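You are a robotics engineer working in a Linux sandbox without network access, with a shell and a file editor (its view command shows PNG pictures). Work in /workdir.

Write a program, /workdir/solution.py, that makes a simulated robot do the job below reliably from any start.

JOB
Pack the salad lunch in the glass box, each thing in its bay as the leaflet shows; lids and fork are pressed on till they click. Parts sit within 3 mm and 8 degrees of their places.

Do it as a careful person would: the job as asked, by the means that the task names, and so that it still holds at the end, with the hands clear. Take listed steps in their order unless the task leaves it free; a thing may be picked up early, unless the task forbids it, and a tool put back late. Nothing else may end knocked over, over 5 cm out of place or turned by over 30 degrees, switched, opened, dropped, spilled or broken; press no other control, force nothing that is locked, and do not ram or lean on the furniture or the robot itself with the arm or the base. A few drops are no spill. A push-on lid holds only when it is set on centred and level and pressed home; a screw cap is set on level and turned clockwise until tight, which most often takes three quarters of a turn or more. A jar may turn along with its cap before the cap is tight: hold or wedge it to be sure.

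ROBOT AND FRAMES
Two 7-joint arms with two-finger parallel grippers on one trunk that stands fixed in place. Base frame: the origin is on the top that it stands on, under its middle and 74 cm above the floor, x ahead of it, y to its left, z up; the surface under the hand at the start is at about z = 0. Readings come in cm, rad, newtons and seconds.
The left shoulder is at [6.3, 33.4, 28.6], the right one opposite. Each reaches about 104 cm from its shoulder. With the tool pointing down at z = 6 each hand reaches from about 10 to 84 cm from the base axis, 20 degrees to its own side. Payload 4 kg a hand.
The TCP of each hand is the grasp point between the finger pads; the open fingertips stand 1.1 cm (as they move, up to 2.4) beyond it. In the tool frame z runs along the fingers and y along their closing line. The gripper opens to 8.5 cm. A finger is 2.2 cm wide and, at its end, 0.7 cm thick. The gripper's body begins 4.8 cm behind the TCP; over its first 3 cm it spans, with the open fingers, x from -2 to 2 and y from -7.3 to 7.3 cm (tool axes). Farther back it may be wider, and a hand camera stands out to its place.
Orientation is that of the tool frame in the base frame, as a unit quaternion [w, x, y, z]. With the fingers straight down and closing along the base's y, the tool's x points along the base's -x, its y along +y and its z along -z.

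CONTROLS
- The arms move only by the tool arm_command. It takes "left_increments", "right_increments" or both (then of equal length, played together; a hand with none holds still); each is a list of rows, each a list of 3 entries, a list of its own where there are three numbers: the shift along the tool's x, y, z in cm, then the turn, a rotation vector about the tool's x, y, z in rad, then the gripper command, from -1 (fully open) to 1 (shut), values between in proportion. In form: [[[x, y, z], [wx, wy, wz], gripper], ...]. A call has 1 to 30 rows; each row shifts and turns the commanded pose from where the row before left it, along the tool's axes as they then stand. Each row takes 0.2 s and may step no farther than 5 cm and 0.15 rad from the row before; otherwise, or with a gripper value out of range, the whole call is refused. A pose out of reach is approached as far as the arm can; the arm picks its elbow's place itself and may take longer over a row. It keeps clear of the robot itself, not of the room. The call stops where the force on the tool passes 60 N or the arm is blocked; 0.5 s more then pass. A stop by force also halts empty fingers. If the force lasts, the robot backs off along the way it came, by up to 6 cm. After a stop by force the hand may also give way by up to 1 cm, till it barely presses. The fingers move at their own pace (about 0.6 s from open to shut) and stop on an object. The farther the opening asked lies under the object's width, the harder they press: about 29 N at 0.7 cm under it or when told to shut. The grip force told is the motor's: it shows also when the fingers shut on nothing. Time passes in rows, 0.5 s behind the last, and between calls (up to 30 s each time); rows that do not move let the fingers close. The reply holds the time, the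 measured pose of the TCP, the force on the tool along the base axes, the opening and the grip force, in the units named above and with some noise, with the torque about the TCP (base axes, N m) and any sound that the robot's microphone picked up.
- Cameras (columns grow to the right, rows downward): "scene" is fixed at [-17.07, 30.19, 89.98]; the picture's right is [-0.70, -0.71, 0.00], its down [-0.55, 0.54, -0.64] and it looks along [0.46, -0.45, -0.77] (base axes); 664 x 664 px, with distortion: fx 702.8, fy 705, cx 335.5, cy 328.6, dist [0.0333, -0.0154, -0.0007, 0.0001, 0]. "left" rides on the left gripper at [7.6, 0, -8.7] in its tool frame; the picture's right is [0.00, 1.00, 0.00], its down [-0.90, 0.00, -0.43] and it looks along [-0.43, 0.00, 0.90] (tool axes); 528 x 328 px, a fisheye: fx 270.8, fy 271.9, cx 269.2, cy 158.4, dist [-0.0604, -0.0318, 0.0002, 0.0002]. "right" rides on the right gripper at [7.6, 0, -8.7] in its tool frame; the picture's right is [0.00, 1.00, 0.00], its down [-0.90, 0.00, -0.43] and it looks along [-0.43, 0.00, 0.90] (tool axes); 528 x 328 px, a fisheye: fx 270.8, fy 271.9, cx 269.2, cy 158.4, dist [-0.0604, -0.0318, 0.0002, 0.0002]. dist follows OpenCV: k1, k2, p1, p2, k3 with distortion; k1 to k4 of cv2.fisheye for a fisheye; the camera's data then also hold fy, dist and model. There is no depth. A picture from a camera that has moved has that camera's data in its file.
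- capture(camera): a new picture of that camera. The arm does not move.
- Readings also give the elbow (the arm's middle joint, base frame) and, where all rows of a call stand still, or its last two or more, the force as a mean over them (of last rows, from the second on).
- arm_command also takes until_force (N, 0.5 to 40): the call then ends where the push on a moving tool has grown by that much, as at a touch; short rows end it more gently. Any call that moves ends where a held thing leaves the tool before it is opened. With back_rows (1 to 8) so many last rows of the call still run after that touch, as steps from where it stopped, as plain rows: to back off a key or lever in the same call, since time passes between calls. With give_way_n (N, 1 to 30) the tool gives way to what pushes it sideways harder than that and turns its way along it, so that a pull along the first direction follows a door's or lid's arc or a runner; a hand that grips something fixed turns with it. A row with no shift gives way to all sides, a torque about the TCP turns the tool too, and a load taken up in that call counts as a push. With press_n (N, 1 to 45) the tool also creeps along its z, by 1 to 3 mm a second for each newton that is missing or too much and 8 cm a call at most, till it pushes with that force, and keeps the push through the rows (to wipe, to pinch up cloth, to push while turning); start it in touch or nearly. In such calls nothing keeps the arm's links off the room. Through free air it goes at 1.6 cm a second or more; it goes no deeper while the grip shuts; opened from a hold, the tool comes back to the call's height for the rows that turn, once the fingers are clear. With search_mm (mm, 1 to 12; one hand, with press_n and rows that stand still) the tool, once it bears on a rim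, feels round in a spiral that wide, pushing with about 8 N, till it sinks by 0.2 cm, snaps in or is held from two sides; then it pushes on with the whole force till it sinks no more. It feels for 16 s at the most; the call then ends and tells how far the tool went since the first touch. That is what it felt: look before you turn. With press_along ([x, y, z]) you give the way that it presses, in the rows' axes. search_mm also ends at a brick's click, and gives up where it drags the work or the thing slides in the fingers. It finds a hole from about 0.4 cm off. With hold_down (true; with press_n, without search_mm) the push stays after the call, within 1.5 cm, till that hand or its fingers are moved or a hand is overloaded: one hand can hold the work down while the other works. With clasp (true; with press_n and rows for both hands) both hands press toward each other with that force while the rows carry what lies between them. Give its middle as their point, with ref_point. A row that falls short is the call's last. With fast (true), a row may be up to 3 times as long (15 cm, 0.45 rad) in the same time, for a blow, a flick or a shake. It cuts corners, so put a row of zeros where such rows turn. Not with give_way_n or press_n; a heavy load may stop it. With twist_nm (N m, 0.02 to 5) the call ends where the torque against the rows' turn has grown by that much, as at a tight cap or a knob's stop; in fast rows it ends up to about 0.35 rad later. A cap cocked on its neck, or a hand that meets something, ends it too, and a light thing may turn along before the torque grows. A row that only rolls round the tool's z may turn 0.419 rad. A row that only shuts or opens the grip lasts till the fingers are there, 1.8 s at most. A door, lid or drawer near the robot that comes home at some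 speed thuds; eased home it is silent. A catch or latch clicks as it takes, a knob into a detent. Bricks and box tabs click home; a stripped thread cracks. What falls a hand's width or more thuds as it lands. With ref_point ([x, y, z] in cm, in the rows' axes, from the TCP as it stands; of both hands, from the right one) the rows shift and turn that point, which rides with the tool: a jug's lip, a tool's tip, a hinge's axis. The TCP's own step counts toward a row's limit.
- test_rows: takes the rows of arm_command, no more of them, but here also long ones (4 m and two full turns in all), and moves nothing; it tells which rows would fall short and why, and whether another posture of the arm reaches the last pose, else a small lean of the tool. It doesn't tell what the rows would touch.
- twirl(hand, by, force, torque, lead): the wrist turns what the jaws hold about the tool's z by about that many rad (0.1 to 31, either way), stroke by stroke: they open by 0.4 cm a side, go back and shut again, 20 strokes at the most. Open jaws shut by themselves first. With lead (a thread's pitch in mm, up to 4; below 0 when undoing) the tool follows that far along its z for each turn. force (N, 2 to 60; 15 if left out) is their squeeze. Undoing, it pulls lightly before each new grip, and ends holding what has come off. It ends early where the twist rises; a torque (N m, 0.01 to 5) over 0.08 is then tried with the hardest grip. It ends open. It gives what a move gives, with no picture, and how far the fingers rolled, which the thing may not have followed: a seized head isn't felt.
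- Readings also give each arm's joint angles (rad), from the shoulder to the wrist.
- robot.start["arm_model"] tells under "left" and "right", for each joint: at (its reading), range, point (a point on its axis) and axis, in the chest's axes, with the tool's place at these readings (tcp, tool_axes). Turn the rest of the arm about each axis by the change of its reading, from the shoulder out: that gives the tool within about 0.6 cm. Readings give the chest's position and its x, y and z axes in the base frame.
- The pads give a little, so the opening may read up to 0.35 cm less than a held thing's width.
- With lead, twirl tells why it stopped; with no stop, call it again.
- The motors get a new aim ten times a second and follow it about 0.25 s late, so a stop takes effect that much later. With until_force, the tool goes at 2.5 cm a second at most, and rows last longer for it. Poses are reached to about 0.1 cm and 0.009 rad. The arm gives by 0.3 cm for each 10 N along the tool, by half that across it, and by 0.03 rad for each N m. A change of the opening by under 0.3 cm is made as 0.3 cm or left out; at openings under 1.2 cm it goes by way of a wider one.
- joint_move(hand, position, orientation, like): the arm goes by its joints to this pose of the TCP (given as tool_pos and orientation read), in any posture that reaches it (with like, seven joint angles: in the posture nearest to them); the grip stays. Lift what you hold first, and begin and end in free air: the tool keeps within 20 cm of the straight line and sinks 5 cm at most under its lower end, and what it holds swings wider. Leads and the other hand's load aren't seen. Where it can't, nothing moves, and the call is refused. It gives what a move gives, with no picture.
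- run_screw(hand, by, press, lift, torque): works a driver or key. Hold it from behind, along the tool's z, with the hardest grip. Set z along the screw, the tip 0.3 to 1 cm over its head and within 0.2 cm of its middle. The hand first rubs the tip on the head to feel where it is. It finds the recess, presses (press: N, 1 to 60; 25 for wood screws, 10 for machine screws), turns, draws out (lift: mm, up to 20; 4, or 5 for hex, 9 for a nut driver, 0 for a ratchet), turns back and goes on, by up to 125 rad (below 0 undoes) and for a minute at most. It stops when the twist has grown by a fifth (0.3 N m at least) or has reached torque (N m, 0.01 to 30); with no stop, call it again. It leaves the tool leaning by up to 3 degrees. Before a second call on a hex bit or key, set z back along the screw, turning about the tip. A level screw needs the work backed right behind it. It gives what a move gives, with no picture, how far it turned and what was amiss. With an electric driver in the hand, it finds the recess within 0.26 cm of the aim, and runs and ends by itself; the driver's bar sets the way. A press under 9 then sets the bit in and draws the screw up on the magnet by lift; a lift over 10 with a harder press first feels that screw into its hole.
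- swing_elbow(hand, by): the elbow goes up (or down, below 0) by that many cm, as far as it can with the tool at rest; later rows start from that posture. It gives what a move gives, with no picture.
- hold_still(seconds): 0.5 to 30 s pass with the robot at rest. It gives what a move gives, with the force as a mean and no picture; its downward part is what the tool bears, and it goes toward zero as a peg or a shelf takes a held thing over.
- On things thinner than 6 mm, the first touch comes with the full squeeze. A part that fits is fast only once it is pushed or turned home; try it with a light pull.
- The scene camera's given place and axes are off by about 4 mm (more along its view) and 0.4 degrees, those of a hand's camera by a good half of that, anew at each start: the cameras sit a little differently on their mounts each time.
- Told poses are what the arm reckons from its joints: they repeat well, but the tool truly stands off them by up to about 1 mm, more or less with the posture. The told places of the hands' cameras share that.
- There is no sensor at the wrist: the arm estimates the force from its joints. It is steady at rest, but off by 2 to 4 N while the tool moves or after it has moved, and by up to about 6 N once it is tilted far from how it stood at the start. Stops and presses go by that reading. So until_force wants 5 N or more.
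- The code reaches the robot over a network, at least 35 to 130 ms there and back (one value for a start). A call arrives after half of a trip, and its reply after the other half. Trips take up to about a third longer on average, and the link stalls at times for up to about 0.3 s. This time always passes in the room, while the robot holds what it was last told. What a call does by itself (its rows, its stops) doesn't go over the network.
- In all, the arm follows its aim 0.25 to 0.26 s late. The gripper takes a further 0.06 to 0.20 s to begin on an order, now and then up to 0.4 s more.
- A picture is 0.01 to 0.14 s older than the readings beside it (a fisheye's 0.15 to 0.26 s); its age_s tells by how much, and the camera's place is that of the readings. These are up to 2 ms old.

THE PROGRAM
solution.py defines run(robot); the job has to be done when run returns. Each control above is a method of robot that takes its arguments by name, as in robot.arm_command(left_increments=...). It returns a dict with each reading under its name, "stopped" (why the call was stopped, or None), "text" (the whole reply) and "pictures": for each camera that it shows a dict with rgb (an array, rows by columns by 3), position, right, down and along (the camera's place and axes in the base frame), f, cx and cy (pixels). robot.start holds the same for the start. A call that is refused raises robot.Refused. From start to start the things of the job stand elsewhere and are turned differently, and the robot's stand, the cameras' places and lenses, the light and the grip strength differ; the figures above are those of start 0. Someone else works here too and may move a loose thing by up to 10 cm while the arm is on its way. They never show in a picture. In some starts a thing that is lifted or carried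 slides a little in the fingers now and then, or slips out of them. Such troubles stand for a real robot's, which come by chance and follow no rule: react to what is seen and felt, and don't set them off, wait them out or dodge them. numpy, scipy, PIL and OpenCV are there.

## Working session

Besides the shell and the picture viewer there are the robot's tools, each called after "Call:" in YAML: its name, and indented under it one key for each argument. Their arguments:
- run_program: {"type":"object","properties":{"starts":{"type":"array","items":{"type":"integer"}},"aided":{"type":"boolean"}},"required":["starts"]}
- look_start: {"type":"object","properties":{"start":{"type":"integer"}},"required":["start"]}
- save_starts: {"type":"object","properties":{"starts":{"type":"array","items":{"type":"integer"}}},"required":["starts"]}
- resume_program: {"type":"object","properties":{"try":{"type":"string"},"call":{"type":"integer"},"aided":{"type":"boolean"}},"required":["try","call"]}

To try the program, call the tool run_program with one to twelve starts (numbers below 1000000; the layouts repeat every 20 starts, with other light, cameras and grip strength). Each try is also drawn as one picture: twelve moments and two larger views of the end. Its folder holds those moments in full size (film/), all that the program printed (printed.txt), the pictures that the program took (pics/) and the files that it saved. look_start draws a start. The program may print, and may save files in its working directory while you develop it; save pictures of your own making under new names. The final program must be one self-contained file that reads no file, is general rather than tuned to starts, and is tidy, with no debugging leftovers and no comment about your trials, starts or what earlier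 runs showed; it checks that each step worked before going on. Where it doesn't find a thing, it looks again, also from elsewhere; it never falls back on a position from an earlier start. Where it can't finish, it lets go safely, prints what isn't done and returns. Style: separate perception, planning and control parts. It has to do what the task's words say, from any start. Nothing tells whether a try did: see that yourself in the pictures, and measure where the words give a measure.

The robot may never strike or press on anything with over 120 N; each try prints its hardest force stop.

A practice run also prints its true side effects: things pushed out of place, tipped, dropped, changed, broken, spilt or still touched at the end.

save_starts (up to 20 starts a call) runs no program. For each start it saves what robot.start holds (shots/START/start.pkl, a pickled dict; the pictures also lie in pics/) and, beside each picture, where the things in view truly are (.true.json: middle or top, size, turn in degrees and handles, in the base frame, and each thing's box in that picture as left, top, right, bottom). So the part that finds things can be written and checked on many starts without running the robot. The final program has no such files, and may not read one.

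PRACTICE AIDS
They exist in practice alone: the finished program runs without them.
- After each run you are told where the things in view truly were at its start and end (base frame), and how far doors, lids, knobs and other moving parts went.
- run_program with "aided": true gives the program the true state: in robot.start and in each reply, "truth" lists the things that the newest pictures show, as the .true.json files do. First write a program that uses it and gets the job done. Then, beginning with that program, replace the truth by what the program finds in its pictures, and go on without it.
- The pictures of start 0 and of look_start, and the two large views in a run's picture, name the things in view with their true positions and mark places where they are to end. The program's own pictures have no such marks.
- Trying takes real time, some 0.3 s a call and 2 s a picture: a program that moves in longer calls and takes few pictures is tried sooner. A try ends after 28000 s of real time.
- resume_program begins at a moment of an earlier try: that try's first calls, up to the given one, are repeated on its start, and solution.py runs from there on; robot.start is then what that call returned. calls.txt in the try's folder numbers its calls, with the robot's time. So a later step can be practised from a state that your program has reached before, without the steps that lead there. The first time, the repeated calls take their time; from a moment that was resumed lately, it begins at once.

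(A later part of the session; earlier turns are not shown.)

View /workdir/runs/002_start1/pics/000_scene.png

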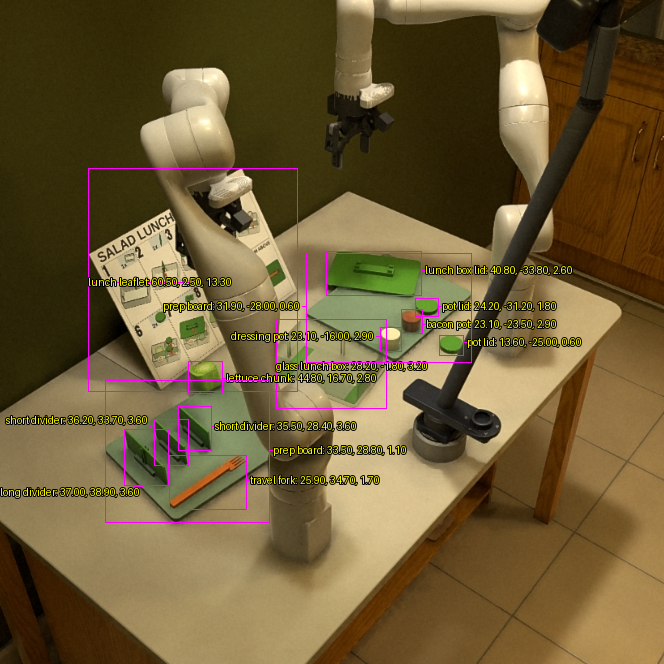

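```bash
cd /workdir; cat > tab.py <<'E'
import json,pickle,glob
for s in range(20):
    T={}
    for c in ('scene','left','right'):
        for t in json.load(open(f'shots/{s}/pics/000_{c}.true.json'))['things']:
            T[(t['name'],tuple(t['centre']))]=t
    st=pickle.load(open(f'shots/{s}/start.pkl','rb'))
    print('== start',s,'L',st['left_tool_pos'],'R',st['right_tool_pos'],'chest',st['chest position'],'scene',st['pictures']['scene']['position'],st['pictures']['scene']['f'],st['pictures']['scene']['rgb'].shape, 'hand',st['pictures']['left']['f'],st['pictures']['left']['model'],st['pictures']['left']['rgb'].shape, 'sh',st['arm_model']['left']['point'][0])
    for k in sorted(T):
        t=T[k]; print('  ',t['name'],t['centre'],t['size'],t['yaw'],t['tilt'] or '',{a:b for a,b in t.items() if a not in('name','centre','size','yaw','tilt','box','foot_top_z')} or '')
E
python3 tab.py
```

```text
== start 0 L [45.96, -0.01, 36.22] R [48.39, -42.72, 30.62] chest [0.01, 0.0, 28.59] scene [-17.07  30.19  89.98] 702.8 (664, 664, 3) hand 270.8 fisheye (328, 528, 3) sh [6.0, 33.0, -12.83]
   bacon pot [22.5, -33.1, 2.9] [4.3, 4.3, 3.4] -91.0  
   boiled egg half [29.4, 4.4, 2.3] [5.5, 4.3, 2.2] 101.0  
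   dressing pot [22.6, -25.6, 2.9] [4.3, 4.3, 3.4] -91.0  
   glass lunch box [29.4, -9.6, 3.2] [20.0, 13.4, 6.3] 170.0  
   lettuce chunk [37.0, 7.8, 3.1] [5.5, 5.0, 3.8] 16.0  
   long divider [34.8, 28.0, 3.6] [12.3, 1.1, 4.8] 1.0  
   lunch box lid [38.6, -48.5, 2.6] [20.4, 13.8, 2.7] -147.0  
   lunch leaflet [58.3, -11.8, 13.3] [42.0, 19.3, 26.5] -89.0  
   pot lid [19.9, -41.8, 1.8] [5.0, 5.0, 1.1] -26.0  
   pot lid [29.9, -32.5, 1.8] [5.0, 5.0, 1.1] 86.0  
   prep board [31.3, -37.7, 0.6] [30.0, 25.0, 1.2] -91.0  
   prep board [32.9, 17.5, 1.1] [28.0, 23.0, 2.2] -89.0  
   short divider [34.9, 17.4, 3.6] [9.2, 0.3, 4.8] 1.0  
   short divider [34.9, 22.7, 3.6] [9.2, 0.3, 4.8] 1.0  
   travel fork [24.5, 22.2, 1.7] [16.0, 2.2, 0.9] -87.0  
== start 1 L [44.46, 11.87, 30.05] R [45.23, -30.09, 32.18] chest [-0.02, 0.0, 28.59] scene [-56.41 101.91 121.18] 887.2 (664, 664, 3) hand 270.8 fisheye (328, 528, 3) sh [6.0, 33.0, -12.83]
   bacon pot [23.1, -23.5, 2.9] [4.3, 4.3, 3.4] -90.0  
   boiled egg half [23.1, 18.2, 2.3] [5.5, 4.3, 2.2] -51.0  
   dressing pot [23.1, -16.0, 2.9] [4.3, 4.3, 3.4] -90.0  
   glass lunch box [28.2, -1.8, 3.2] [20.0, 13.4, 6.3] -170.0  
   lettuce chunk [44.8, 16.7, 2.8] [5.5, 5.0, 3.8] -15.0 20 
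   long divider [37.0, 38.9, 3.6] [12.3, 1.1, 4.8] -8.0  
   lunch box lid [40.8, -33.8, 2.6] [20.4, 13.8, 2.7] 27.0  
   lunch leaflet [60.5, 2.5, 13.3] [42.0, 19.3, 26.5] -89.0  
   pot lid [13.6, -25.0, 0.6] [5.0, 5.0, 1.1] 154.0  
   pot lid [24.2, -31.2, 1.8] [5.0, 5.0, 1.1] 83.0  
   prep board [31.9, -28.0, 0.6] [30.0, 25.0, 1.2] -90.0  
   prep board [33.5, 28.8, 1.1] [28.0, 23.0, 2.2] -98.0  
   short divider [35.5, 28.4, 3.6] [9.2, 0.3, 4.8] -8.0  
   short divider [36.2, 33.7, 3.6] [9.2, 0.3, 4.8] -8.0  
   travel fork [25.9, 34.7, 1.7] [16.0, 2.2, 0.9] -96.0  
== start 2 L [42.35, 34.06, 29.32] R [45.18, -8.64, 31.53] chest [0.03, 0.02, 28.56] scene [-11.84 -30.32  93.06] 700.1 (664, 664, 3) hand 270.8 fisheye (328, 528, 3) sh [6.0, 33.0, -12.83]
   bacon pot [26.9, -9.2, 2.9] [4.3, 4.3, 3.4] -116.0  
   boiled egg half [29.1, 25.9, 2.3] [5.5, 4.3, 2.2] -133.0  
   dressing pot [37.0, -3.7, 2.9] [4.3, 4.3, 3.4] 81.0  
   glass lunch box [28.9, 10.5, 3.2] [20.0, 13.4, 6.3] -90.0  
   lettuce chunk [39.4, 27.3, 3.1] [5.5, 5.0, 3.8] 83.0  
   long divider [33.9, 49.1, 3.6] [12.3, 1.1, 4.8] 2.0  
   lunch box lid [42.9, -26.1, 2.4] [20.4, 13.8, 2.7] 92.0 5 
   lunch leaflet [59.0, 13.9, 13.3] [42.0, 19.3, 26.5] -93.0  
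   pot lid [8.4, -16.3, 0.6] [5.0, 5.0, 1.1] 154.0  
   pot lid [28.9, -18.9, 1.8] [5.0, 5.0, 1.1] -164.0  
   prep board [32.4, 38.5, 1.1] [28.0, 23.0, 2.2] -88.0  
   prep board [32.9, -18.0, 0.6] [30.0, 25.0, 1.2] -93.0  
   short divider [34.1, 43.8, 3.6] [9.2, 0.3, 4.8] 2.0  
   short divider [34.4, 38.5, 3.6] [9.2, 0.3, 4.8] 2.0  
   travel fork [23.8, 43.0, 1.7] [16.0, 2.2, 0.9] -86.0  
== start 3 L [49.17, 23.22, 28.67] R [43.72, -14.04, 28.45] chest [-0.0, 0.01, 28.59] scene [-23.23 -47.47  83.42] 668.0 (664, 664, 3) hand 270.8 fisheye (328, 528, 3) sh [6.0, 33.0, -12.83]
   bacon pot [20.0, -26.6, 2.9] [4.3, 4.3, 3.4] -1.0  
   boiled egg half [22.8, 23.4, 2.3] [5.5, 4.3, 2.2] -3.0  
   dressing pot [18.1, -11.0, 2.9] [4.3, 4.3, 3.4] -90.0  
   glass lunch box [28.4, 4.7, 3.2] [20.0, 13.4, 6.3] -162.0  
   lettuce chunk [37.0, 26.7, 3.1] [5.5, 5.0, 3.8] -44.0  
   long divider [30.6, 46.3, 3.6] [12.3, 1.1, 4.8] -8.0  
   lunch box lid [31.7, -23.0, 2.6] [20.4, 13.8, 2.7] -90.0  
   lunch leaflet [54.4, 4.9, 13.3] [42.0, 19.3, 26.5] -90.0  
   pot lid [8.1, -23.4, 0.6] [5.0, 5.0, 1.1] -155.0  
   pot lid [18.1, -34.6, 1.8] [5.0, 5.0, 1.1] -90.0  
   prep board [26.9, -23.0, 0.6] [30.0, 25.0, 1.2] -90.0  
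   prep board [27.3, 36.1, 1.1] [28.0, 23.0, 2.2] -98.0  
   short divider [29.2, 35.8, 3.6] [9.2, 0.3, 4.8] -8.0  
   short divider [29.9, 41.0, 3.6] [9.2, 0.3, 4.8] -8.0  
   travel fork [19.5, 42.0, 1.7] [16.0, 2.2, 0.9] -95.0  
== start 4 L [40.8, 21.22, 32.22] R [49.16, -23.16, 28.71] chest [0.01, -0.0, 28.57] scene [-92.21 131.08 150.27] 887.2 (664, 664, 3) hand 270.8 fisheye (328, 528, 3) sh [6.0, 33.0, -12.83]
   bacon pot [25.2, -6.0, 2.3] [4.3, 4.3, 3.4] -163.0 20 
   boiled egg half [38.8, 27.4, 2.3] [5.5, 4.3, 2.2] 24.0  
   dressing pot [37.8, -4.0, 2.1] [4.3, 4.3, 3.4] 25.0 86 
   glass lunch box [23.2, 6.8, 3.2] [20.0, 13.4, 6.3] -166.0  
   lettuce chunk [43.7, 19.0, 2.6] [5.5, 5.0, 3.8] -140.0 15 
   long divider [33.5, 44.1, 3.6] [12.3, 1.1, 4.8] 9.0  
   lunch box lid [38.7, -29.6, 2.6] [20.4, 13.8, 2.7] 77.0  
   lunch leaflet [59.6, 7.0, 13.3] [42.0, 19.3, 26.5] -87.0  
   pot lid [8.6, -21.4, 0.6] [5.0, 5.0, 1.1] -29.0  
   pot lid [23.1, -34.6, 1.8] [5.0, 5.0, 1.1] -90.0  
   prep board [31.9, -23.0, 0.6] [30.0, 25.0, 1.2] -90.0  
   prep board [33.2, 33.5, 1.1] [28.0, 23.0, 2.2] -81.0  
   short divider [34.3, 38.9, 3.6] [9.2, 0.3, 4.8] 9.0  
   short divider [35.2, 33.7, 3.6] [9.2, 0.3, 4.8] 9.0  
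   travel fork [24.1, 36.8, 1.7] [16.0, 2.2, 0.9] -78.0  
== start 5 L [44.15, 12.72, 33.71] R [46.75, -27.75, 30.73] chest [0.0, -0.0, 28.58] scene [-64.57 104.23 120.15] 887.2 (664, 664, 3) hand 270.8 fisheye (328, 528, 3) sh [6.0, 33.0, -12.83]
   bacon pot [18.1, -18.5, 2.9] [4.3, 4.3, 3.4] -90.0  
   boiled egg half [18.7, 21.4, 2.3] [5.5, 4.3, 2.2] 98.0  
   dressing pot [18.1, -11.0, 2.9] [4.3, 4.3, 3.4] -90.0  
   glass lunch box [29.5, 5.1, 3.2] [20.0, 13.4, 6.3] -180.0  
   lettuce chunk [26.7, 24.7, 3.1] [5.5, 5.0, 3.8] 179.0  
   long divider [31.7, 40.6, 3.6] [12.3, 1.1, 4.8] -8.0  
   lunch box lid [34.5, -31.0, 2.6] [20.4, 13.8, 2.7] 12.0  
   lunch leaflet [54.0, 2.8, 13.3] [42.0, 19.3, 26.5] -89.0  
   pot lid [18.1, -34.6, 1.8] [5.0, 5.0, 1.1] -90.0  
   pot lid [18.1, -26.4, 1.8] [5.0, 5.0, 1.1] -90.0  
   prep board [26.9, -23.0, 0.6] [30.0, 25.0, 1.2] -90.0  
   prep board [28.2, 30.5, 1.1] [28.0, 23.0, 2.2] -98.0  
   short divider [30.2, 30.1, 3.6] [9.2, 0.3, 4.8] -8.0  
   short divider [30.9, 35.4, 3.6] [9.2, 0.3, 4.8] -8.0  
   travel fork [20.6, 36.5, 1.7] [16.0, 2.2, 0.9] -96.0  
== start 6 L [44.46, 11.53, 32.71] R [36.35, -28.21, 34.93] chest [0.01, 0.0, 28.58] scene [ -85.95 -130.14  154.78] 887.2 (664, 664, 3) hand 270.8 fisheye (328, 528, 3) sh [6.0, 33.0, -12.83]
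   bacon pot [23.1, -23.5, 2.9] [4.3, 4.3, 3.4] -90.0  
   boiled egg half [38.8, 22.0, 2.3] [5.5, 4.3, 2.2] -103.0  
   dressing pot [23.1, -16.0, 2.9] [4.3, 4.3, 3.4] -90.0  
   glass lunch box [27.1, -0.2, 3.2] [20.0, 13.4, 6.3] -93.0  
   lettuce chunk [42.8, 12.8, 2.7] [5.5, 5.0, 3.8] -173.0 19 
   long divider [36.8, 39.5, 3.6] [12.3, 1.1, 4.8] -5.0  
   lunch box lid [36.7, -28.0, 2.6] [20.4, 13.8, 2.7] -90.0  
   lunch leaflet [58.8, -3.1, 13.3] [42.0, 19.3, 26.5] -90.0  
   pot lid [18.8, -30.7, 1.5] [5.0, 5.0, 1.1] -59.0 24 
   pot lid [23.1, -39.6, 1.8] [5.0, 5.0, 1.1] -90.0  
   prep board [31.9, -28.0, 0.6] [30.0, 25.0, 1.2] -90.0  
   prep board [33.9, 29.2, 1.1] [28.0, 23.0, 2.2] -95.0  
   short divider [35.8, 29.0, 3.6] [9.2, 0.3, 4.8] -5.0  
   short divider [36.3, 34.2, 3.6] [9.2, 0.3, 4.8] -5.0  
   travel fork [25.9, 34.8, 1.7] [16.0, 2.2, 0.9] -93.0  
== start 7 L [53.77, -7.61, 33.02] R [39.48, -48.72, 30.97] chest [0.0, 0.0, 28.57] scene [  9.38 -76.34  87.58] 610.4 (664, 664, 3) hand 270.8 fisheye (328, 528, 3) sh [6.0, 33.0, -12.83]
   bacon pot [25.8, -32.8, 2.9] [4.3, 4.3, 3.4] 69.0  
   boiled egg half [26.0, 2.7, 1.8] [5.5, 4.3, 2.2] 125.0 41 
   dressing pot [41.8, -26.3, 2.9] [4.3, 4.3, 3.4] -178.0  
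   glass lunch box [29.1, -9.4, 3.2] [20.0, 13.4, 6.3] 9.0  
   lettuce chunk [37.5, 6.2, 3.1] [5.5, 5.0, 3.8] -108.0  
   long divider [33.9, 28.5, 3.6] [12.3, 1.1, 4.8] 0.0  
   lunch box lid [39.2, -48.1, 2.6] [20.4, 13.8, 2.7] 151.0  
   lunch leaflet [58.5, -5.4, 13.3] [42.0, 19.3, 26.5] -86.0  
   pot lid [16.6, -40.1, 0.6] [5.0, 5.0, 1.1] -47.0  
   pot lid [23.1, -49.6, 1.8] [5.0, 5.0, 1.1] -90.0  
   prep board [31.9, -38.0, 0.6] [30.0, 25.0, 1.2] -90.0  
   short divider [33.9, 17.9, 3.6] [9.2, 0.3, 4.8] 0.0  
   short divider [33.9, 23.2, 3.6] [9.2, 0.3, 4.8] 0.0  
   travel fork [23.1, 32.6, 1.7] [16.0, 2.2, 0.9] 74.0  
== start 8 L [46.26, 28.53, 27.42] R [44.65, -11.0, 31.21] chest [-0.02, 0.0, 28.58] scene [-65.23 158.73 149.85] 887.2 (664, 664, 3) hand 270.8 fisheye (328, 528, 3) sh [6.0, 33.0, -12.83]
   bacon pot [31.9, -8.2, 2.9] [4.3, 4.3, 3.4] 160.0  
   boiled egg half [29.7, 30.2, 2.3] [5.5, 4.3, 2.2] 86.0  
   dressing pot [42.7, -1.3, 2.3] [4.3, 4.3, 3.4] -23.0 21 
   glass lunch box [23.5, 13.3, 3.2] [20.0, 13.4, 6.3] -10.0  
   lettuce chunk [44.5, 34.1, 2.8] [5.5, 5.0, 3.8] -20.0 19 
   long divider [33.9, 48.5, 3.6] [12.3, 1.1, 4.8] 0.0  
   lunch box lid [42.4, -21.6, 2.6] [20.4, 13.8, 2.7] -180.0  
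   lunch leaflet [58.5, 8.3, 13.3] [42.0, 19.3, 26.5] -90.0  
   pot lid [22.7, -28.9, 1.8] [5.0, 5.0, 1.1] -93.0  
   pot lid [23.3, -18.3, 1.8] [5.0, 5.0, 1.1] -97.0  
   prep board [31.9, 38.0, 1.1] [28.0, 23.0, 2.2] -90.0  
   prep board [32.1, -17.8, 0.6] [30.0, 25.0, 1.2] -93.0  
   short divider [33.9, 37.9, 3.6] [9.2, 0.3, 4.8] 0.0  
   short divider [33.9, 43.2, 3.6] [9.2, 0.3, 4.8] 0.0  
   travel fork [23.5, 42.8, 1.7] [16.0, 2.2, 0.9] -88.0  
== start 9 L [45.78, -4.48, 36.25] R [45.44, -58.26, 25.46] chest [-0.01, -0.02, 28.59] scene [-62.17  92.02 119.36] 887.2 (664, 664, 3) hand 270.8 fisheye (328, 528, 3) sh [6.0, 33.0, -12.83]
   bacon pot [23.1, -33.5, 2.9] [4.3, 4.3, 3.4] -90.0  
   boiled egg half [23.1, 7.2, 2.3] [5.5, 4.3, 2.2] 73.0  
   dressing pot [23.6, -21.6, 2.4] [4.3, 4.3, 3.4] 123.0 27 
   glass lunch box [29.4, -8.2, 3.2] [20.0, 13.4, 6.3] -171.0  
   lettuce chunk [44.8, 13.3, 2.7] [5.5, 5.0, 3.8] -84.0 20 
   long divider [34.4, 28.8, 3.6] [12.3, 1.1, 4.8] -2.0  
   lunch box lid [39.9, -46.4, 2.6] [20.4, 13.8, 2.7] -125.0  
   lunch leaflet [59.4, -2.1, 13.3] [42.0, 19.3, 26.5] -91.0  
   pot lid [19.0, -42.2, 1.6] [5.0, 5.0, 1.1] 82.0 27 
   pot lid [23.1, -49.6, 1.8] [5.0, 5.0, 1.1] -90.0  
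   prep board [31.9, -38.0, 0.6] [30.0, 25.0, 1.2] -90.0  
   prep board [32.1, 18.4, 1.1] [28.0, 23.0, 2.2] -92.0  
   short divider [34.1, 18.2, 3.6] [9.2, 0.3, 4.8] -2.0  
   short divider [34.2, 23.5, 3.6] [9.2, 0.3, 4.8] -2.0  
   travel fork [23.8, 23.5, 1.7] [16.0, 2.2, 0.9] -90.0  
== start 10 L [45.56, 6.13, 26.21] R [47.15, -27.14, 30.13] chest [-0.01, -0.01, 28.59] scene [-31.23 129.43 104.15] 887.2 (664, 664, 3) hand 270.8 fisheye (328, 528, 3) sh [6.0, 33.0, -12.83]
   bacon pot [43.0, -14.0, 2.9] [4.3, 4.3, 3.4] 134.0  
   boiled egg half [26.4, 17.4, 2.3] [5.5, 4.3, 2.2] 73.0  
   dressing pot [23.1, -16.0, 2.9] [4.3, 4.3, 3.4] -90.0  
   glass lunch box [32.4, 0.4, 3.2] [20.0, 13.4, 6.3] 7.0  
   lettuce chunk [40.2, 22.7, 3.1] [5.5, 5.0, 3.8] -113.0  
   long divider [33.9, 38.5, 3.6] [12.3, 1.1, 4.8] 0.0  
   lunch box lid [38.2, -37.7, 2.6] [20.4, 13.8, 2.7] -84.0  
   lunch leaflet [59.2, 4.0, 13.3] [42.0, 19.3, 26.5] -93.0  
   pot lid [15.3, -25.3, 0.6] [5.0, 5.0, 1.1] -171.0  
   pot lid [23.1, -39.6, 1.8] [5.0, 5.0, 1.1] -90.0  
   prep board [31.9, -28.0, 0.6] [30.0, 25.0, 1.2] -90.0  
   prep board [31.9, 28.0, 1.1] [28.0, 23.0, 2.2] -90.0  
   short divider [33.9, 27.9, 3.6] [9.2, 0.3, 4.8] 0.0  
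   short divider [33.9, 33.2, 3.6] [9.2, 0.3, 4.8] 0.0  
   travel fork [23.0, 24.7, 1.7] [16.0, 2.2, 0.9] 177.0  
== start 11 L [40.52, 21.74, 29.0] R [45.16, -8.57, 31.55] chest [0.01, 0.01, 28.56] scene [-13.25 -35.21  92.21] 623.1 (664, 664, 3) hand 270.8 fisheye (328, 528, 3) sh [6.0, 33.0, -12.83]
   bacon pot [33.1, 0.4, 2.1] [4.3, 4.3, 3.4] -27.0 86 
   boiled egg half [29.9, 32.2, 2.3] [5.5, 4.3, 2.2] 163.0  
   dressing pot [23.1, -6.0, 2.9] [4.3, 4.3, 3.4] -90.0  
   glass lunch box [32.8, 11.0, 3.2] [20.0, 13.4, 6.3] 13.0  
   lettuce chunk [45.1, 31.7, 2.7] [5.5, 5.0, 3.8] 164.0 17 
   long divider [33.9, 48.5, 3.6] [12.3, 1.1, 4.8] 0.0  
   lunch box lid [43.5, -23.1, 2.6] [20.4, 13.8, 2.7] -158.0  
   lunch leaflet [60.0, 11.6, 13.3] [42.0, 19.3, 26.5] -89.0  
   pot lid [15.4, -20.5, 0.6] [5.0, 5.0, 1.1] 102.0  
   pot lid [23.1, -29.6, 1.8] [5.0, 5.0, 1.1] -90.0  
   prep board [31.9, -18.0, 0.6] [30.0, 25.0, 1.2] -90.0  
   prep board [31.9, 38.0, 1.1] [28.0, 23.0, 2.2] -90.0  
   short divider [33.9, 37.9, 3.6] [9.2, 0.3, 4.8] 0.0  
   short divider [33.9, 43.2, 3.6] [9.2, 0.3, 4.8] 0.0  
   travel fork [22.8, 47.5, 1.7] [16.0, 2.2, 0.9] -78.0  
== start 12 L [47.05, 27.21, 28.9] R [45.22, -8.26, 32.67] chest [0.02, -0.0, 28.57] scene [-11.58 -32.59  92.86] 597.0 (664, 664, 3) hand 270.8 fisheye (328, 528, 3) sh [6.0, 33.0, -12.83]
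   bacon pot [22.7, -13.6, 2.9] [4.3, 4.3, 3.4] -90.0  
   boiled egg half [24.8, 27.1, 2.3] [5.5, 4.3, 2.2] -99.0  
   dressing pot [40.8, -1.3, 2.3] [4.3, 4.3, 3.4] -20.0 23 
   glass lunch box [22.8, 12.9, 3.2] [20.0, 13.4, 6.3] -178.0  
   lettuce chunk [43.0, 25.7, 3.1] [5.5, 5.0, 3.8] 42.0  
   long divider [34.8, 47.7, 3.6] [12.3, 1.1, 4.8] -2.0  
   lunch box lid [38.1, -19.3, 2.6] [20.4, 13.8, 2.7] 88.0  
   lunch leaflet [60.0, 12.7, 13.3] [42.0, 19.3, 26.5] -90.0  
   pot lid [7.6, -21.6, 0.6] [5.0, 5.0, 1.1] 157.0  
   pot lid [22.7, -29.7, 1.8] [5.0, 5.0, 1.1] -90.0  
   prep board [31.5, -18.1, 0.6] [30.0, 25.0, 1.2] -90.0  
   prep board [32.4, 37.3, 1.1] [28.0, 23.0, 2.2] -92.0  
   short divider [34.4, 37.1, 3.6] [9.2, 0.3, 4.8] -2.0  
   short divider [34.6, 42.4, 3.6] [9.2, 0.3, 4.8] -2.0  
   travel fork [24.2, 42.4, 1.7] [16.0, 2.2, 0.9] -90.0  
== start 13 L [54.28, 2.81, 27.93] R [45.25, -43.42, 35.43] chest [-0.01, -0.01, 28.56] scene [-43.13 110.22 131.54] 887.2 (664, 664, 3) hand 270.8 fisheye (328, 528, 3) sh [6.0, 33.0, -12.83]
   bacon pot [17.9, -24.5, 2.9] [4.3, 4.3, 3.4] -89.0  
   boiled egg half [27.2, 25.4, 2.3] [5.5, 4.3, 2.2] 15.0  
   dressing pot [19.7, -17.8, 2.9] [4.3, 4.3, 3.4] -76.0  
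   glass lunch box [26.0, -4.4, 3.2] [20.0, 13.4, 6.3] 0.0  
   lettuce chunk [38.6, 20.7, 3.1] [5.5, 5.0, 3.8] -51.0  
   long divider [28.2, 40.7, 3.6] [12.3, 1.1, 4.8] 11.0  
   lunch box lid [31.5, -28.8, 2.6] [20.4, 13.8, 2.7] -89.0  
   lunch leaflet [54.2, 2.4, 13.3] [42.0, 19.3, 26.5] -89.0  
   pot lid [18.0, -32.4, 1.8] [5.0, 5.0, 1.1] -89.0  
   pot lid [18.1, -40.6, 1.8] [5.0, 5.0, 1.1] -89.0  
   prep board [26.7, -28.9, 0.6] [30.0, 25.0, 1.2] -89.0  
   short divider [29.2, 35.5, 3.6] [9.2, 0.3, 4.8] 11.0  
   short divider [30.2, 30.3, 3.6] [9.2, 0.3, 4.8] 11.0  
   travel fork [19.0, 33.1, 1.7] [16.0, 2.2, 0.9] -77.0  
== start 14 L [43.18, 15.68, 33.09] R [42.74, -17.04, 28.7] chest [-0.0, 0.01, 28.56] scene [-78.28 144.47 150.68] 887.2 (664, 664, 3) hand 270.8 fisheye (328, 528, 3) sh [6.0, 33.0, -12.83]
   bacon pot [18.1, -18.5, 2.9] [4.3, 4.3, 3.4] -90.0  
   boiled egg half [21.7, 24.6, 2.3] [5.5, 4.3, 2.2] -15.0  
   dressing pot [25.2, -4.9, 2.1] [4.3, 4.3, 3.4] 9.0 86 
   glass lunch box [30.4, 4.5, 3.2] [20.0, 13.4, 6.3] 1.0  
   lettuce chunk [31.7, 19.9, 3.1] [5.5, 5.0, 3.8] 124.0  
   long divider [28.9, 43.5, 3.6] [12.3, 1.1, 4.8] 0.0  
   lunch box lid [31.7, -23.0, 2.6] [20.4, 13.8, 2.7] -90.0  
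   lunch leaflet [53.4, 7.6, 13.3] [42.0, 19.3, 26.5] -88.0  
   pot lid [-0.4, -22.3, 0.6] [5.0, 5.0, 1.1] 91.0  
   pot lid [19.0, -29.0, 1.8] [5.0, 5.0, 1.1] 157.0  
   prep board [26.9, -23.0, 0.6] [30.0, 25.0, 1.2] -90.0  
   prep board [26.9, 33.0, 1.1] [28.0, 23.0, 2.2] -90.0  
   short divider [28.9, 32.9, 3.6] [9.2, 0.3, 4.8] 0.0  
   short divider [28.9, 38.2, 3.6] [9.2, 0.3, 4.8] 0.0  
   travel fork [18.5, 37.8, 1.7] [16.0, 2.2, 0.9] -88.0  
== start 15 L [45.16, 30.27, 34.05] R [44.27, -12.3, 25.53] chest [-0.01, 0.0, 28.57] scene [-84.48 158.81 134.97] 887.2 (664, 664, 3) hand 270.8 fisheye (328, 528, 3) sh [6.0, 33.0, -12.83]
   bacon pot [23.1, -13.5, 2.9] [4.3, 4.3, 3.4] -90.0  
   boiled egg half [22.8, 31.7, 2.3] [5.5, 4.3, 2.2] -105.0  
   dressing pot [23.1, -6.0, 2.9] [4.3, 4.3, 3.4] -90.0  
   glass lunch box [29.0, 11.1, 3.2] [20.0, 13.4, 6.3] -98.0  
   lettuce chunk [30.3, 28.6, 3.1] [5.5, 5.0, 3.8] -114.0  
   long divider [34.4, 49.4, 3.6] [12.3, 1.1, 4.8] -3.0  
   lunch box lid [36.7, -18.0, 2.6] [20.4, 13.8, 2.7] -90.0  
   lunch leaflet [57.7, 17.6, 13.3] [42.0, 19.3, 26.5] -85.0  
   pot lid [15.3, -21.8, 0.6] [5.0, 5.0, 1.1] -124.0  
   pot lid [25.0, -29.7, 1.8] [5.0, 5.0, 1.1] -135.0  
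   prep board [31.8, 39.0, 1.1] [28.0, 23.0, 2.2] -93.0  
   prep board [31.9, -18.0, 0.6] [30.0, 25.0, 1.2] -90.0  
   short divider [33.8, 38.8, 3.6] [9.2, 0.3, 4.8] -3.0  
   short divider [34.1, 44.1, 3.6] [9.2, 0.3, 4.8] -3.0  
   travel fork [23.7, 44.3, 1.7] [16.0, 2.2, 0.9] -91.0  
== start 16 L [43.74, 14.06, 29.73] R [49.42, -22.64, 27.06] chest [-0.01, 0.01, 28.57] scene [-41.57  76.45 156.06] 887.2 (664, 664, 3) hand 270.8 fisheye (328, 528, 3) sh [6.0, 33.0, -12.83]
   bacon pot [34.8, -14.3, 2.9] [4.3, 4.3, 3.4] -9.0  
   boiled egg half [18.5, 20.8, 2.3] [5.5, 4.3, 2.2] -122.0  
   dressing pot [26.5, -9.9, 2.9] [4.3, 4.3, 3.4] -134.0  
   glass lunch box [23.9, 3.2, 3.2] [20.0, 13.4, 6.3] 9.0  
   lettuce chunk [28.5, 20.6, 3.1] [5.5, 5.0, 3.8] 113.0  
   long divider [29.9, 43.0, 3.6] [12.3, 1.1, 4.8] -8.0  
   lunch box lid [32.1, -33.1, 2.6] [20.4, 13.8, 2.7] -100.0  
   lunch leaflet [53.2, 12.2, 13.3] [42.0, 19.3, 26.5] -92.0  
   pot lid [8.2, -23.6, 0.6] [5.0, 5.0, 1.1] -149.0  
   pot lid [18.1, -34.6, 1.8] [5.0, 5.0, 1.1] -90.0  
   prep board [26.3, 32.9, 1.1] [28.0, 23.0, 2.2] -98.0  
   prep board [26.9, -23.0, 0.6] [30.0, 25.0, 1.2] -90.0  
   short divider [28.3, 32.5, 3.6] [9.2, 0.3, 4.8] -8.0  
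   short divider [29.1, 37.8, 3.6] [9.2, 0.3, 4.8] -8.0  
   travel fork [18.7, 38.9, 1.7] [16.0, 2.2, 0.9] -96.0  
== start 17 L [40.42, 21.9, 35.13] R [37.31, -4.96, 32.29] chest [-0.01, 0.01, 28.58] scene [ 7.61 84.26 71.51] 694.3 (664, 664, 3) hand 270.8 fisheye (328, 528, 3) sh [6.0, 33.0, -12.83]
   bacon pot [43.2, -8.6, 2.9] [4.3, 4.3, 3.4] 131.0  
   boiled egg half [31.3, 27.3, 2.3] [5.5, 4.3, 2.2] 38.0  
   dressing pot [22.6, -5.0, 2.9] [4.3, 4.3, 3.4] 115.0  
   glass lunch box [27.7, 9.9, 3.2] [20.0, 13.4, 6.3] -86.0  
   lettuce chunk [44.9, 34.6, 2.8] [5.5, 5.0, 3.8] -1.0 20 
   long divider [36.7, 49.2, 3.6] [12.3, 1.1, 4.8] -10.0  
   lunch box lid [40.4, -24.9, 2.5] [20.4, 13.8, 2.7] 100.0 4 
   lunch leaflet [58.9, 9.7, 13.3] [42.0, 19.3, 26.5] -92.0  
   pot lid [19.6, -17.1, 1.8] [5.0, 5.0, 1.1] -50.0  
   pot lid [23.1, -29.6, 1.8] [5.0, 5.0, 1.1] -90.0  
   prep board [31.9, -18.0, 0.6] [30.0, 25.0, 1.2] -90.0  
   prep board [32.8, 39.2, 1.1] [28.0, 23.0, 2.2] -100.0  
   short divider [34.8, 38.8, 3.6] [9.2, 0.3, 4.8] -10.0  
   short divider [35.7, 44.0, 3.6] [9.2, 0.3, 4.8] -10.0  
   travel fork [25.4, 45.4, 1.7] [16.0, 2.2, 0.9] -98.0  
== start 18 L [43.63, 14.51, 29.46] R [40.78, -21.22, 35.03] chest [-0.0, -0.01, 28.59] scene [-10.95 -38.9   92.88] 611.6 (664, 664, 3) hand 270.8 fisheye (328, 528, 3) sh [6.0, 33.0, -12.83]
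   bacon pot [24.4, -17.6, 2.9] [4.3, 4.3, 3.4] 72.0  
   boiled egg half [29.4, 27.9, 2.3] [5.5, 4.3, 2.2] -170.0  
   dressing pot [23.1, -11.0, 2.9] [4.3, 4.3, 3.4] -90.0  
   glass lunch box [25.3, 4.9, 3.2] [20.0, 13.4, 6.3] -142.0  
   lettuce chunk [45.1, 28.8, 2.7] [5.5, 5.0, 3.8] -154.0 16 
   long divider [33.9, 43.5, 3.6] [12.3, 1.1, 4.8] 0.0  
   lunch box lid [42.0, -28.8, 2.6] [20.4, 13.8, 2.7] 42.0  
   lunch leaflet [60.5, 12.2, 13.3] [42.0, 19.3, 26.5] -90.0  
   pot lid [18.4, -27.3, 1.4] [5.0, 5.0, 1.1] 74.0 21 
   pot lid [23.1, -34.6, 1.8] [5.0, 5.0, 1.1] -90.0  
   prep board [31.9, -23.0, 0.6] [30.0, 25.0, 1.2] -90.0  
   prep board [31.9, 33.0, 1.1] [28.0, 23.0, 2.2] -90.0  
   short divider [33.9, 32.9, 3.6] [9.2, 0.3, 4.8] 0.0  
   short divider [33.9, 38.2, 3.6] [9.2, 0.3, 4.8] 0.0  
   travel fork [22.5, 40.7, 1.7] [16.0, 2.2, 0.9] -92.0  
== start 19 L [41.84, 19.09, 31.99] R [47.89, -25.72, 28.62] chest [-0.0, 0.01, 28.58] scene [-31.7  119.1  130.89] 887.2 (664, 664, 3) hand 270.8 fisheye (328, 528, 3) sh [6.0, 33.0, -12.83]
   bacon pot [24.7, -18.2, 2.9] [4.3, 4.3, 3.4] -14.0  
   boiled egg half [29.0, 17.1, 1.3] [5.5, 4.3, 2.2] 10.0 12 
   dressing pot [23.1, -11.0, 2.9] [4.3, 4.3, 3.4] -90.0  
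   glass lunch box [26.8, 2.2, 3.2] [20.0, 13.4, 6.3] 179.0  
   lettuce chunk [37.8, 20.8, 3.1] [5.5, 5.0, 3.8] 125.0  
   long divider [33.9, 43.5, 3.6] [12.3, 1.1, 4.8] 0.0  
   lunch box lid [42.8, -30.9, 2.5] [20.4, 13.8, 2.7] -54.0 7 
   lunch leaflet [58.1, 16.8, 13.3] [42.0, 19.3, 26.5] -88.0  
   pot lid [20.7, -26.6, 1.8] [5.0, 5.0, 1.1] -90.0  
   pot lid [23.1, -34.6, 1.8] [5.0, 5.0, 1.1] -90.0  
   prep board [31.9, -23.0, 0.6] [30.0, 25.0, 1.2] -90.0  
   prep board [31.9, 33.0, 1.1] [28.0, 23.0, 2.2] -90.0  
   short divider [33.9, 32.9, 3.6] [9.2, 0.3, 4.8] 0.0  
   short divider [33.9, 38.2, 3.6] [9.2, 0.3, 4.8] 0.0  
   travel fork [23.3, 43.7, 1.7] [16.0, 2.2, 0.9] -106.0  
```

```bash
cd /workdir; python3 -c "
from PIL import Image
for k in range(5):
    M=Image.new('RGB',(1328,1328))
    for i in range(4):
        im=Image.open(f'shots/{k*4+i}/pics/000_scene.png').resize((664,664))
        M.paste(im,((i%2)*664,(i//2)*664))
    M.save(f'pics/m{k}.png')
"
```

```text
(no output)
```

View /workdir/pics/m0.png

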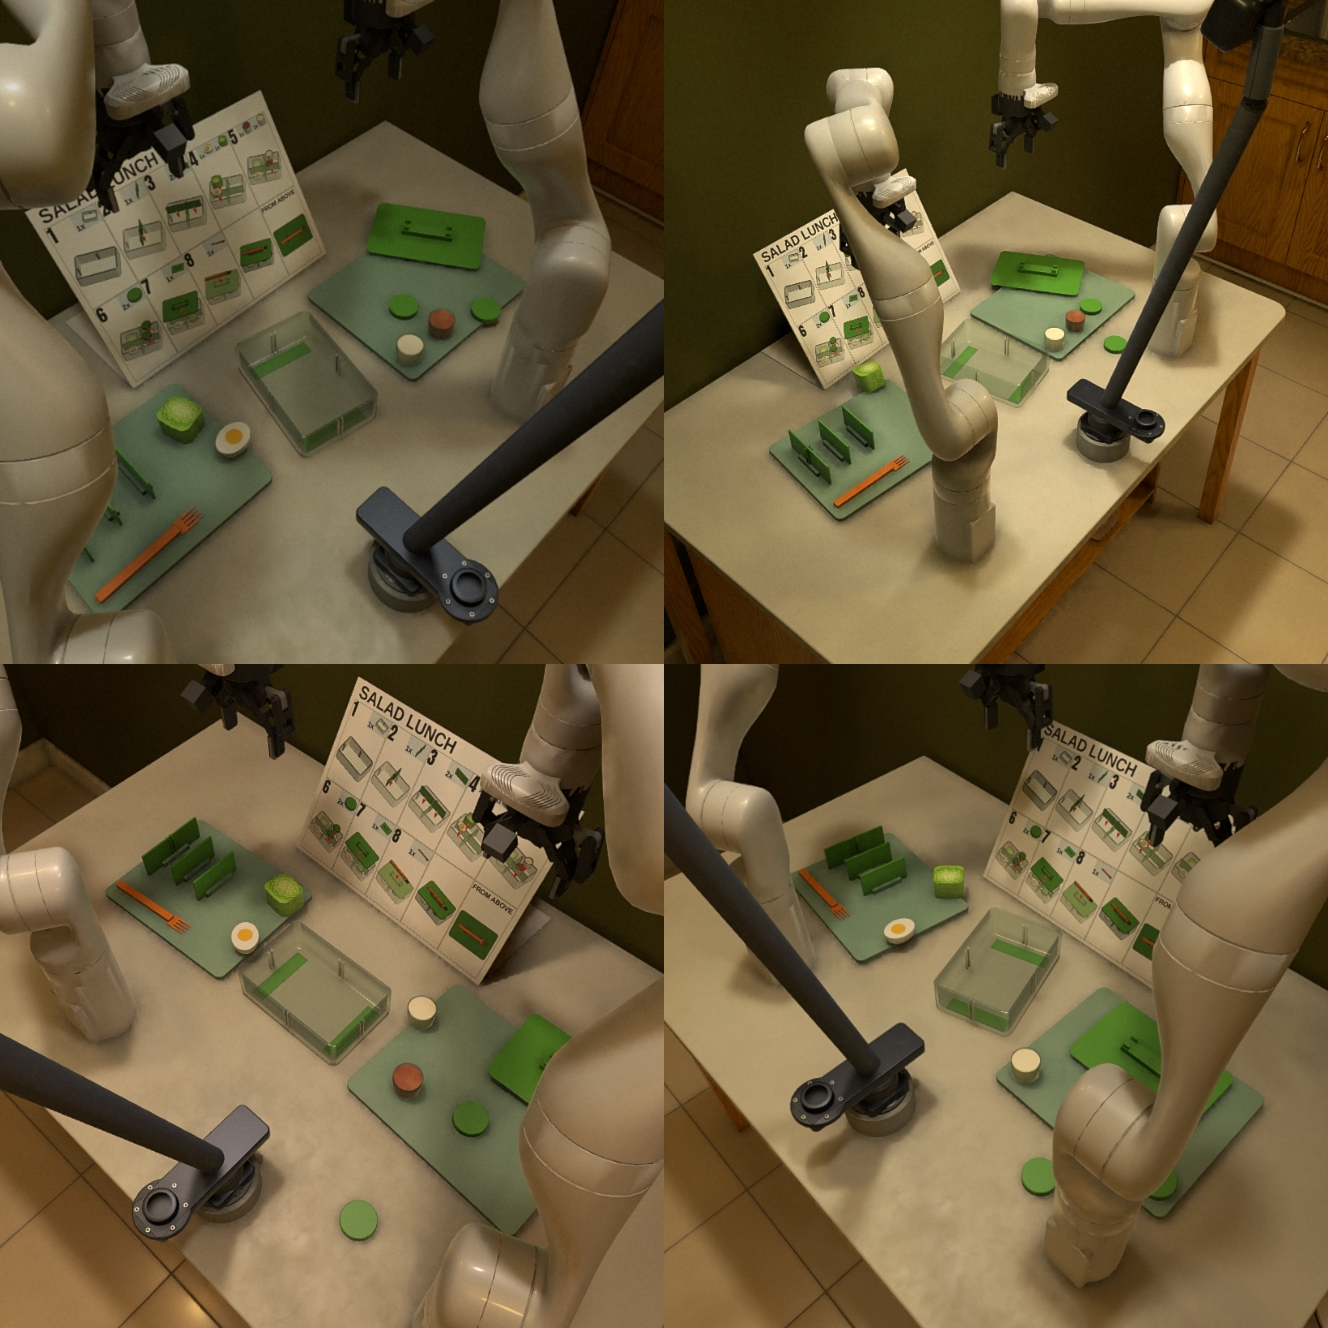

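View /workdir/pics/m1.png

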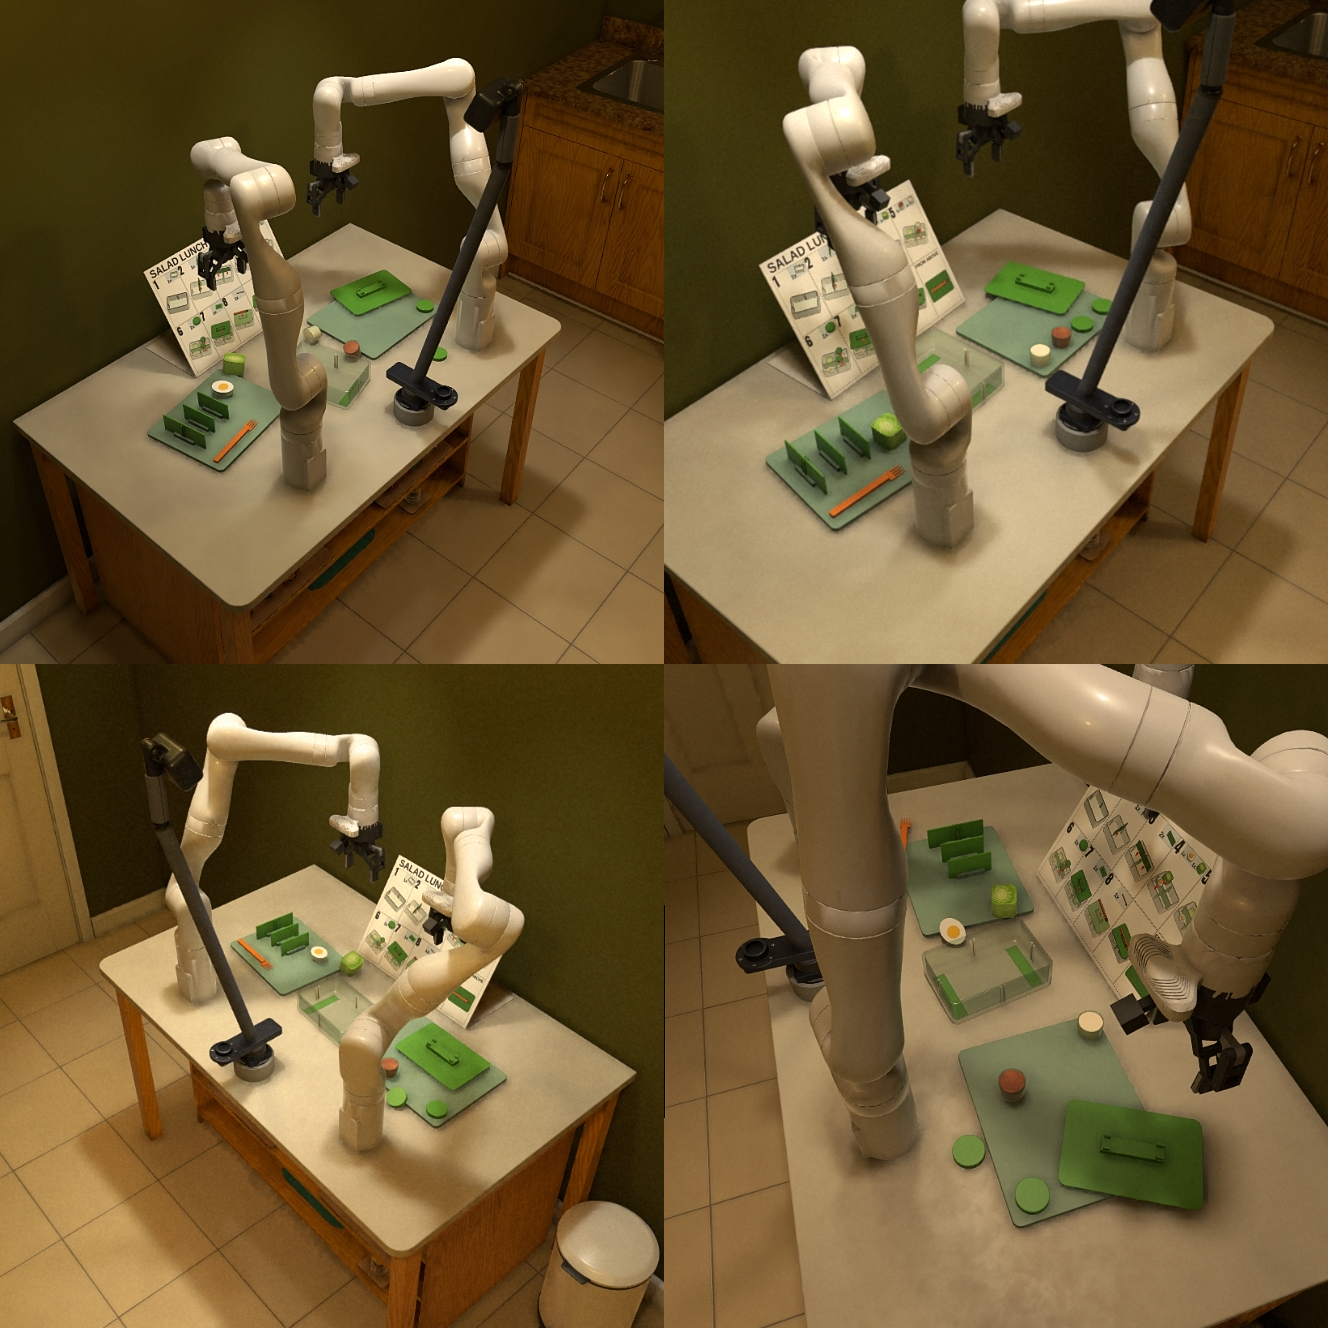

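```bash
mkdir -p /workdir/dev; cd /workdir/dev; cat > base.py <<'E'
import math, pickle
import numpy as np, cv2
from scipy.spatial.transform import Rotation as Rot

def quat_R(q): return Rot.from_quat([q[1],q[2],q[3],q[0]]).as_matrix()
def R_quat(R):
    x,y,z,w=Rot.from_matrix(R).as_quat(); return [float(w),float(x),float(y),float(z)]
def rotv(v): return Rot.from_rotvec(v).as_matrix()
def rz(a): return rotv([0,0,a])
DOWN=np.diag([-1.,1.,-1.])
def down(yaw_deg=0,pitch_deg=0):
    return rz(math.radians(yaw_deg))@rotv([0,-math.radians(pitch_deg),0])@DOWN
CAM=np.array([7.6,0,-8.7])
class Arm:
    def __init__(s,robot,side):
        s.r=robot; s.side=side; s.grip=-1.; s.read(robot.start)
    def read(s,rep):
        s.rep=rep
        s.p=np.array(rep[s.side+'_tool_pos']); s.R=quat_R(rep[s.side+'_orientation'])
        s.f=np.array(rep[s.side+'_force']); s.open=rep[s.side+'_opening']
    def rows(s,p,R,step=4.,turn=.14,grip=None):
        g=s.grip if grip is None else grip
        p=np.array(p,float); w=Rot.from_matrix(s.R.T@R).as_rotvec()
        n=max(1,math.ceil(np.linalg.norm(p-s.p)/step),math.ceil(np.linalg.norm(w)/turn))
        out=[];Rk=s.R
        for k in range(n):
            out.append([(Rk.T@(p-s.p)/n).tolist(),(w/n).tolist(),g]); Rk=Rk@rotv(w/n)
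        return out
    def send(s,rows,**kw):
        for i in range(0,len(rows),30):
            rep=s.r.arm_command(**{s.side+'_increments':rows[i:i+30]},**kw); s.read(rep)
            if rep['stopped']: print('STOP',rep['stopped']); break
        s.grip=rows[-1][2]
        return rep
    def go(s,p,R=None,step=4.,grip=None,**kw):
        R=s.R if R is None else R
        rep=s.send(s.rows(p,R,step,grip=grip),**kw)
        print(s.side,'go',np.round(p,2),'->',s.p,'rot err',np.round(Rot.from_matrix(s.R@R.T).as_rotvec(),3),'f',s.f,'open',s.open)
        return rep
    def look(s,campos,R,name):
        s.go(np.array(campos)-R@CAM,R)
        return s.shot(name)
    def shot(s,name,cam=None):
        rep=s.r.capture(camera=cam or s.side)
        pic=rep['pictures'][cam or s.side]
        pickle.dump({'pic':pic,'truth':rep.get('truth'),'p':s.p,'R':s.R,'open':s.open},open(name+'.pkl','wb'))
        cv2.imwrite(name+'.png',pic['rgb'][:,:,::-1])
        return pic
def things(robot,name):
    return [t for t in robot.start['truth'] if t['name']==name]
E
cat > e1.py <<'E'
def run(robot):
    print(robot.start['truth'])
    L=Arm(robot,'left'); Rr=Arm(robot,'right')
    rep=Rr.go([35,-50,35],down(0))
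    print(rep['text']); print(rep.keys(), rep['pictures'].keys())
    lf=things(robot,'lunch leaflet')[0]['centre']
    L.go([35,lf[1],36],down(0))
    R=down(0,37)
    n=np.array([math.cos(math.radians(27)),0,-math.sin(math.radians(27))]); up=np.array([-n[2],0,n[0]])
    c=np.array([lf[0]-3,lf[1],13.3])
    L.look(c-30*n,R,'leaf_all')
    for j,u in enumerate((5,-3)):
        for i,y in enumerate((13,0,-13)):
            L.look(c-17*n+up*u+[0,y*(1-2*j),0],R,f'leaf_{j}{i}')
    L.go([35,lf[1],30],down(0))
    b=things(robot,'glass lunch box')[0]['centre']
    L.look([b[0],b[1],26],down(0,-25),'box_top')
    L.look([b[0]-9,b[1],22],down(0),'box_a')
E
cat base.py e1.py > ../solution.py
```

```text
(no output)
```

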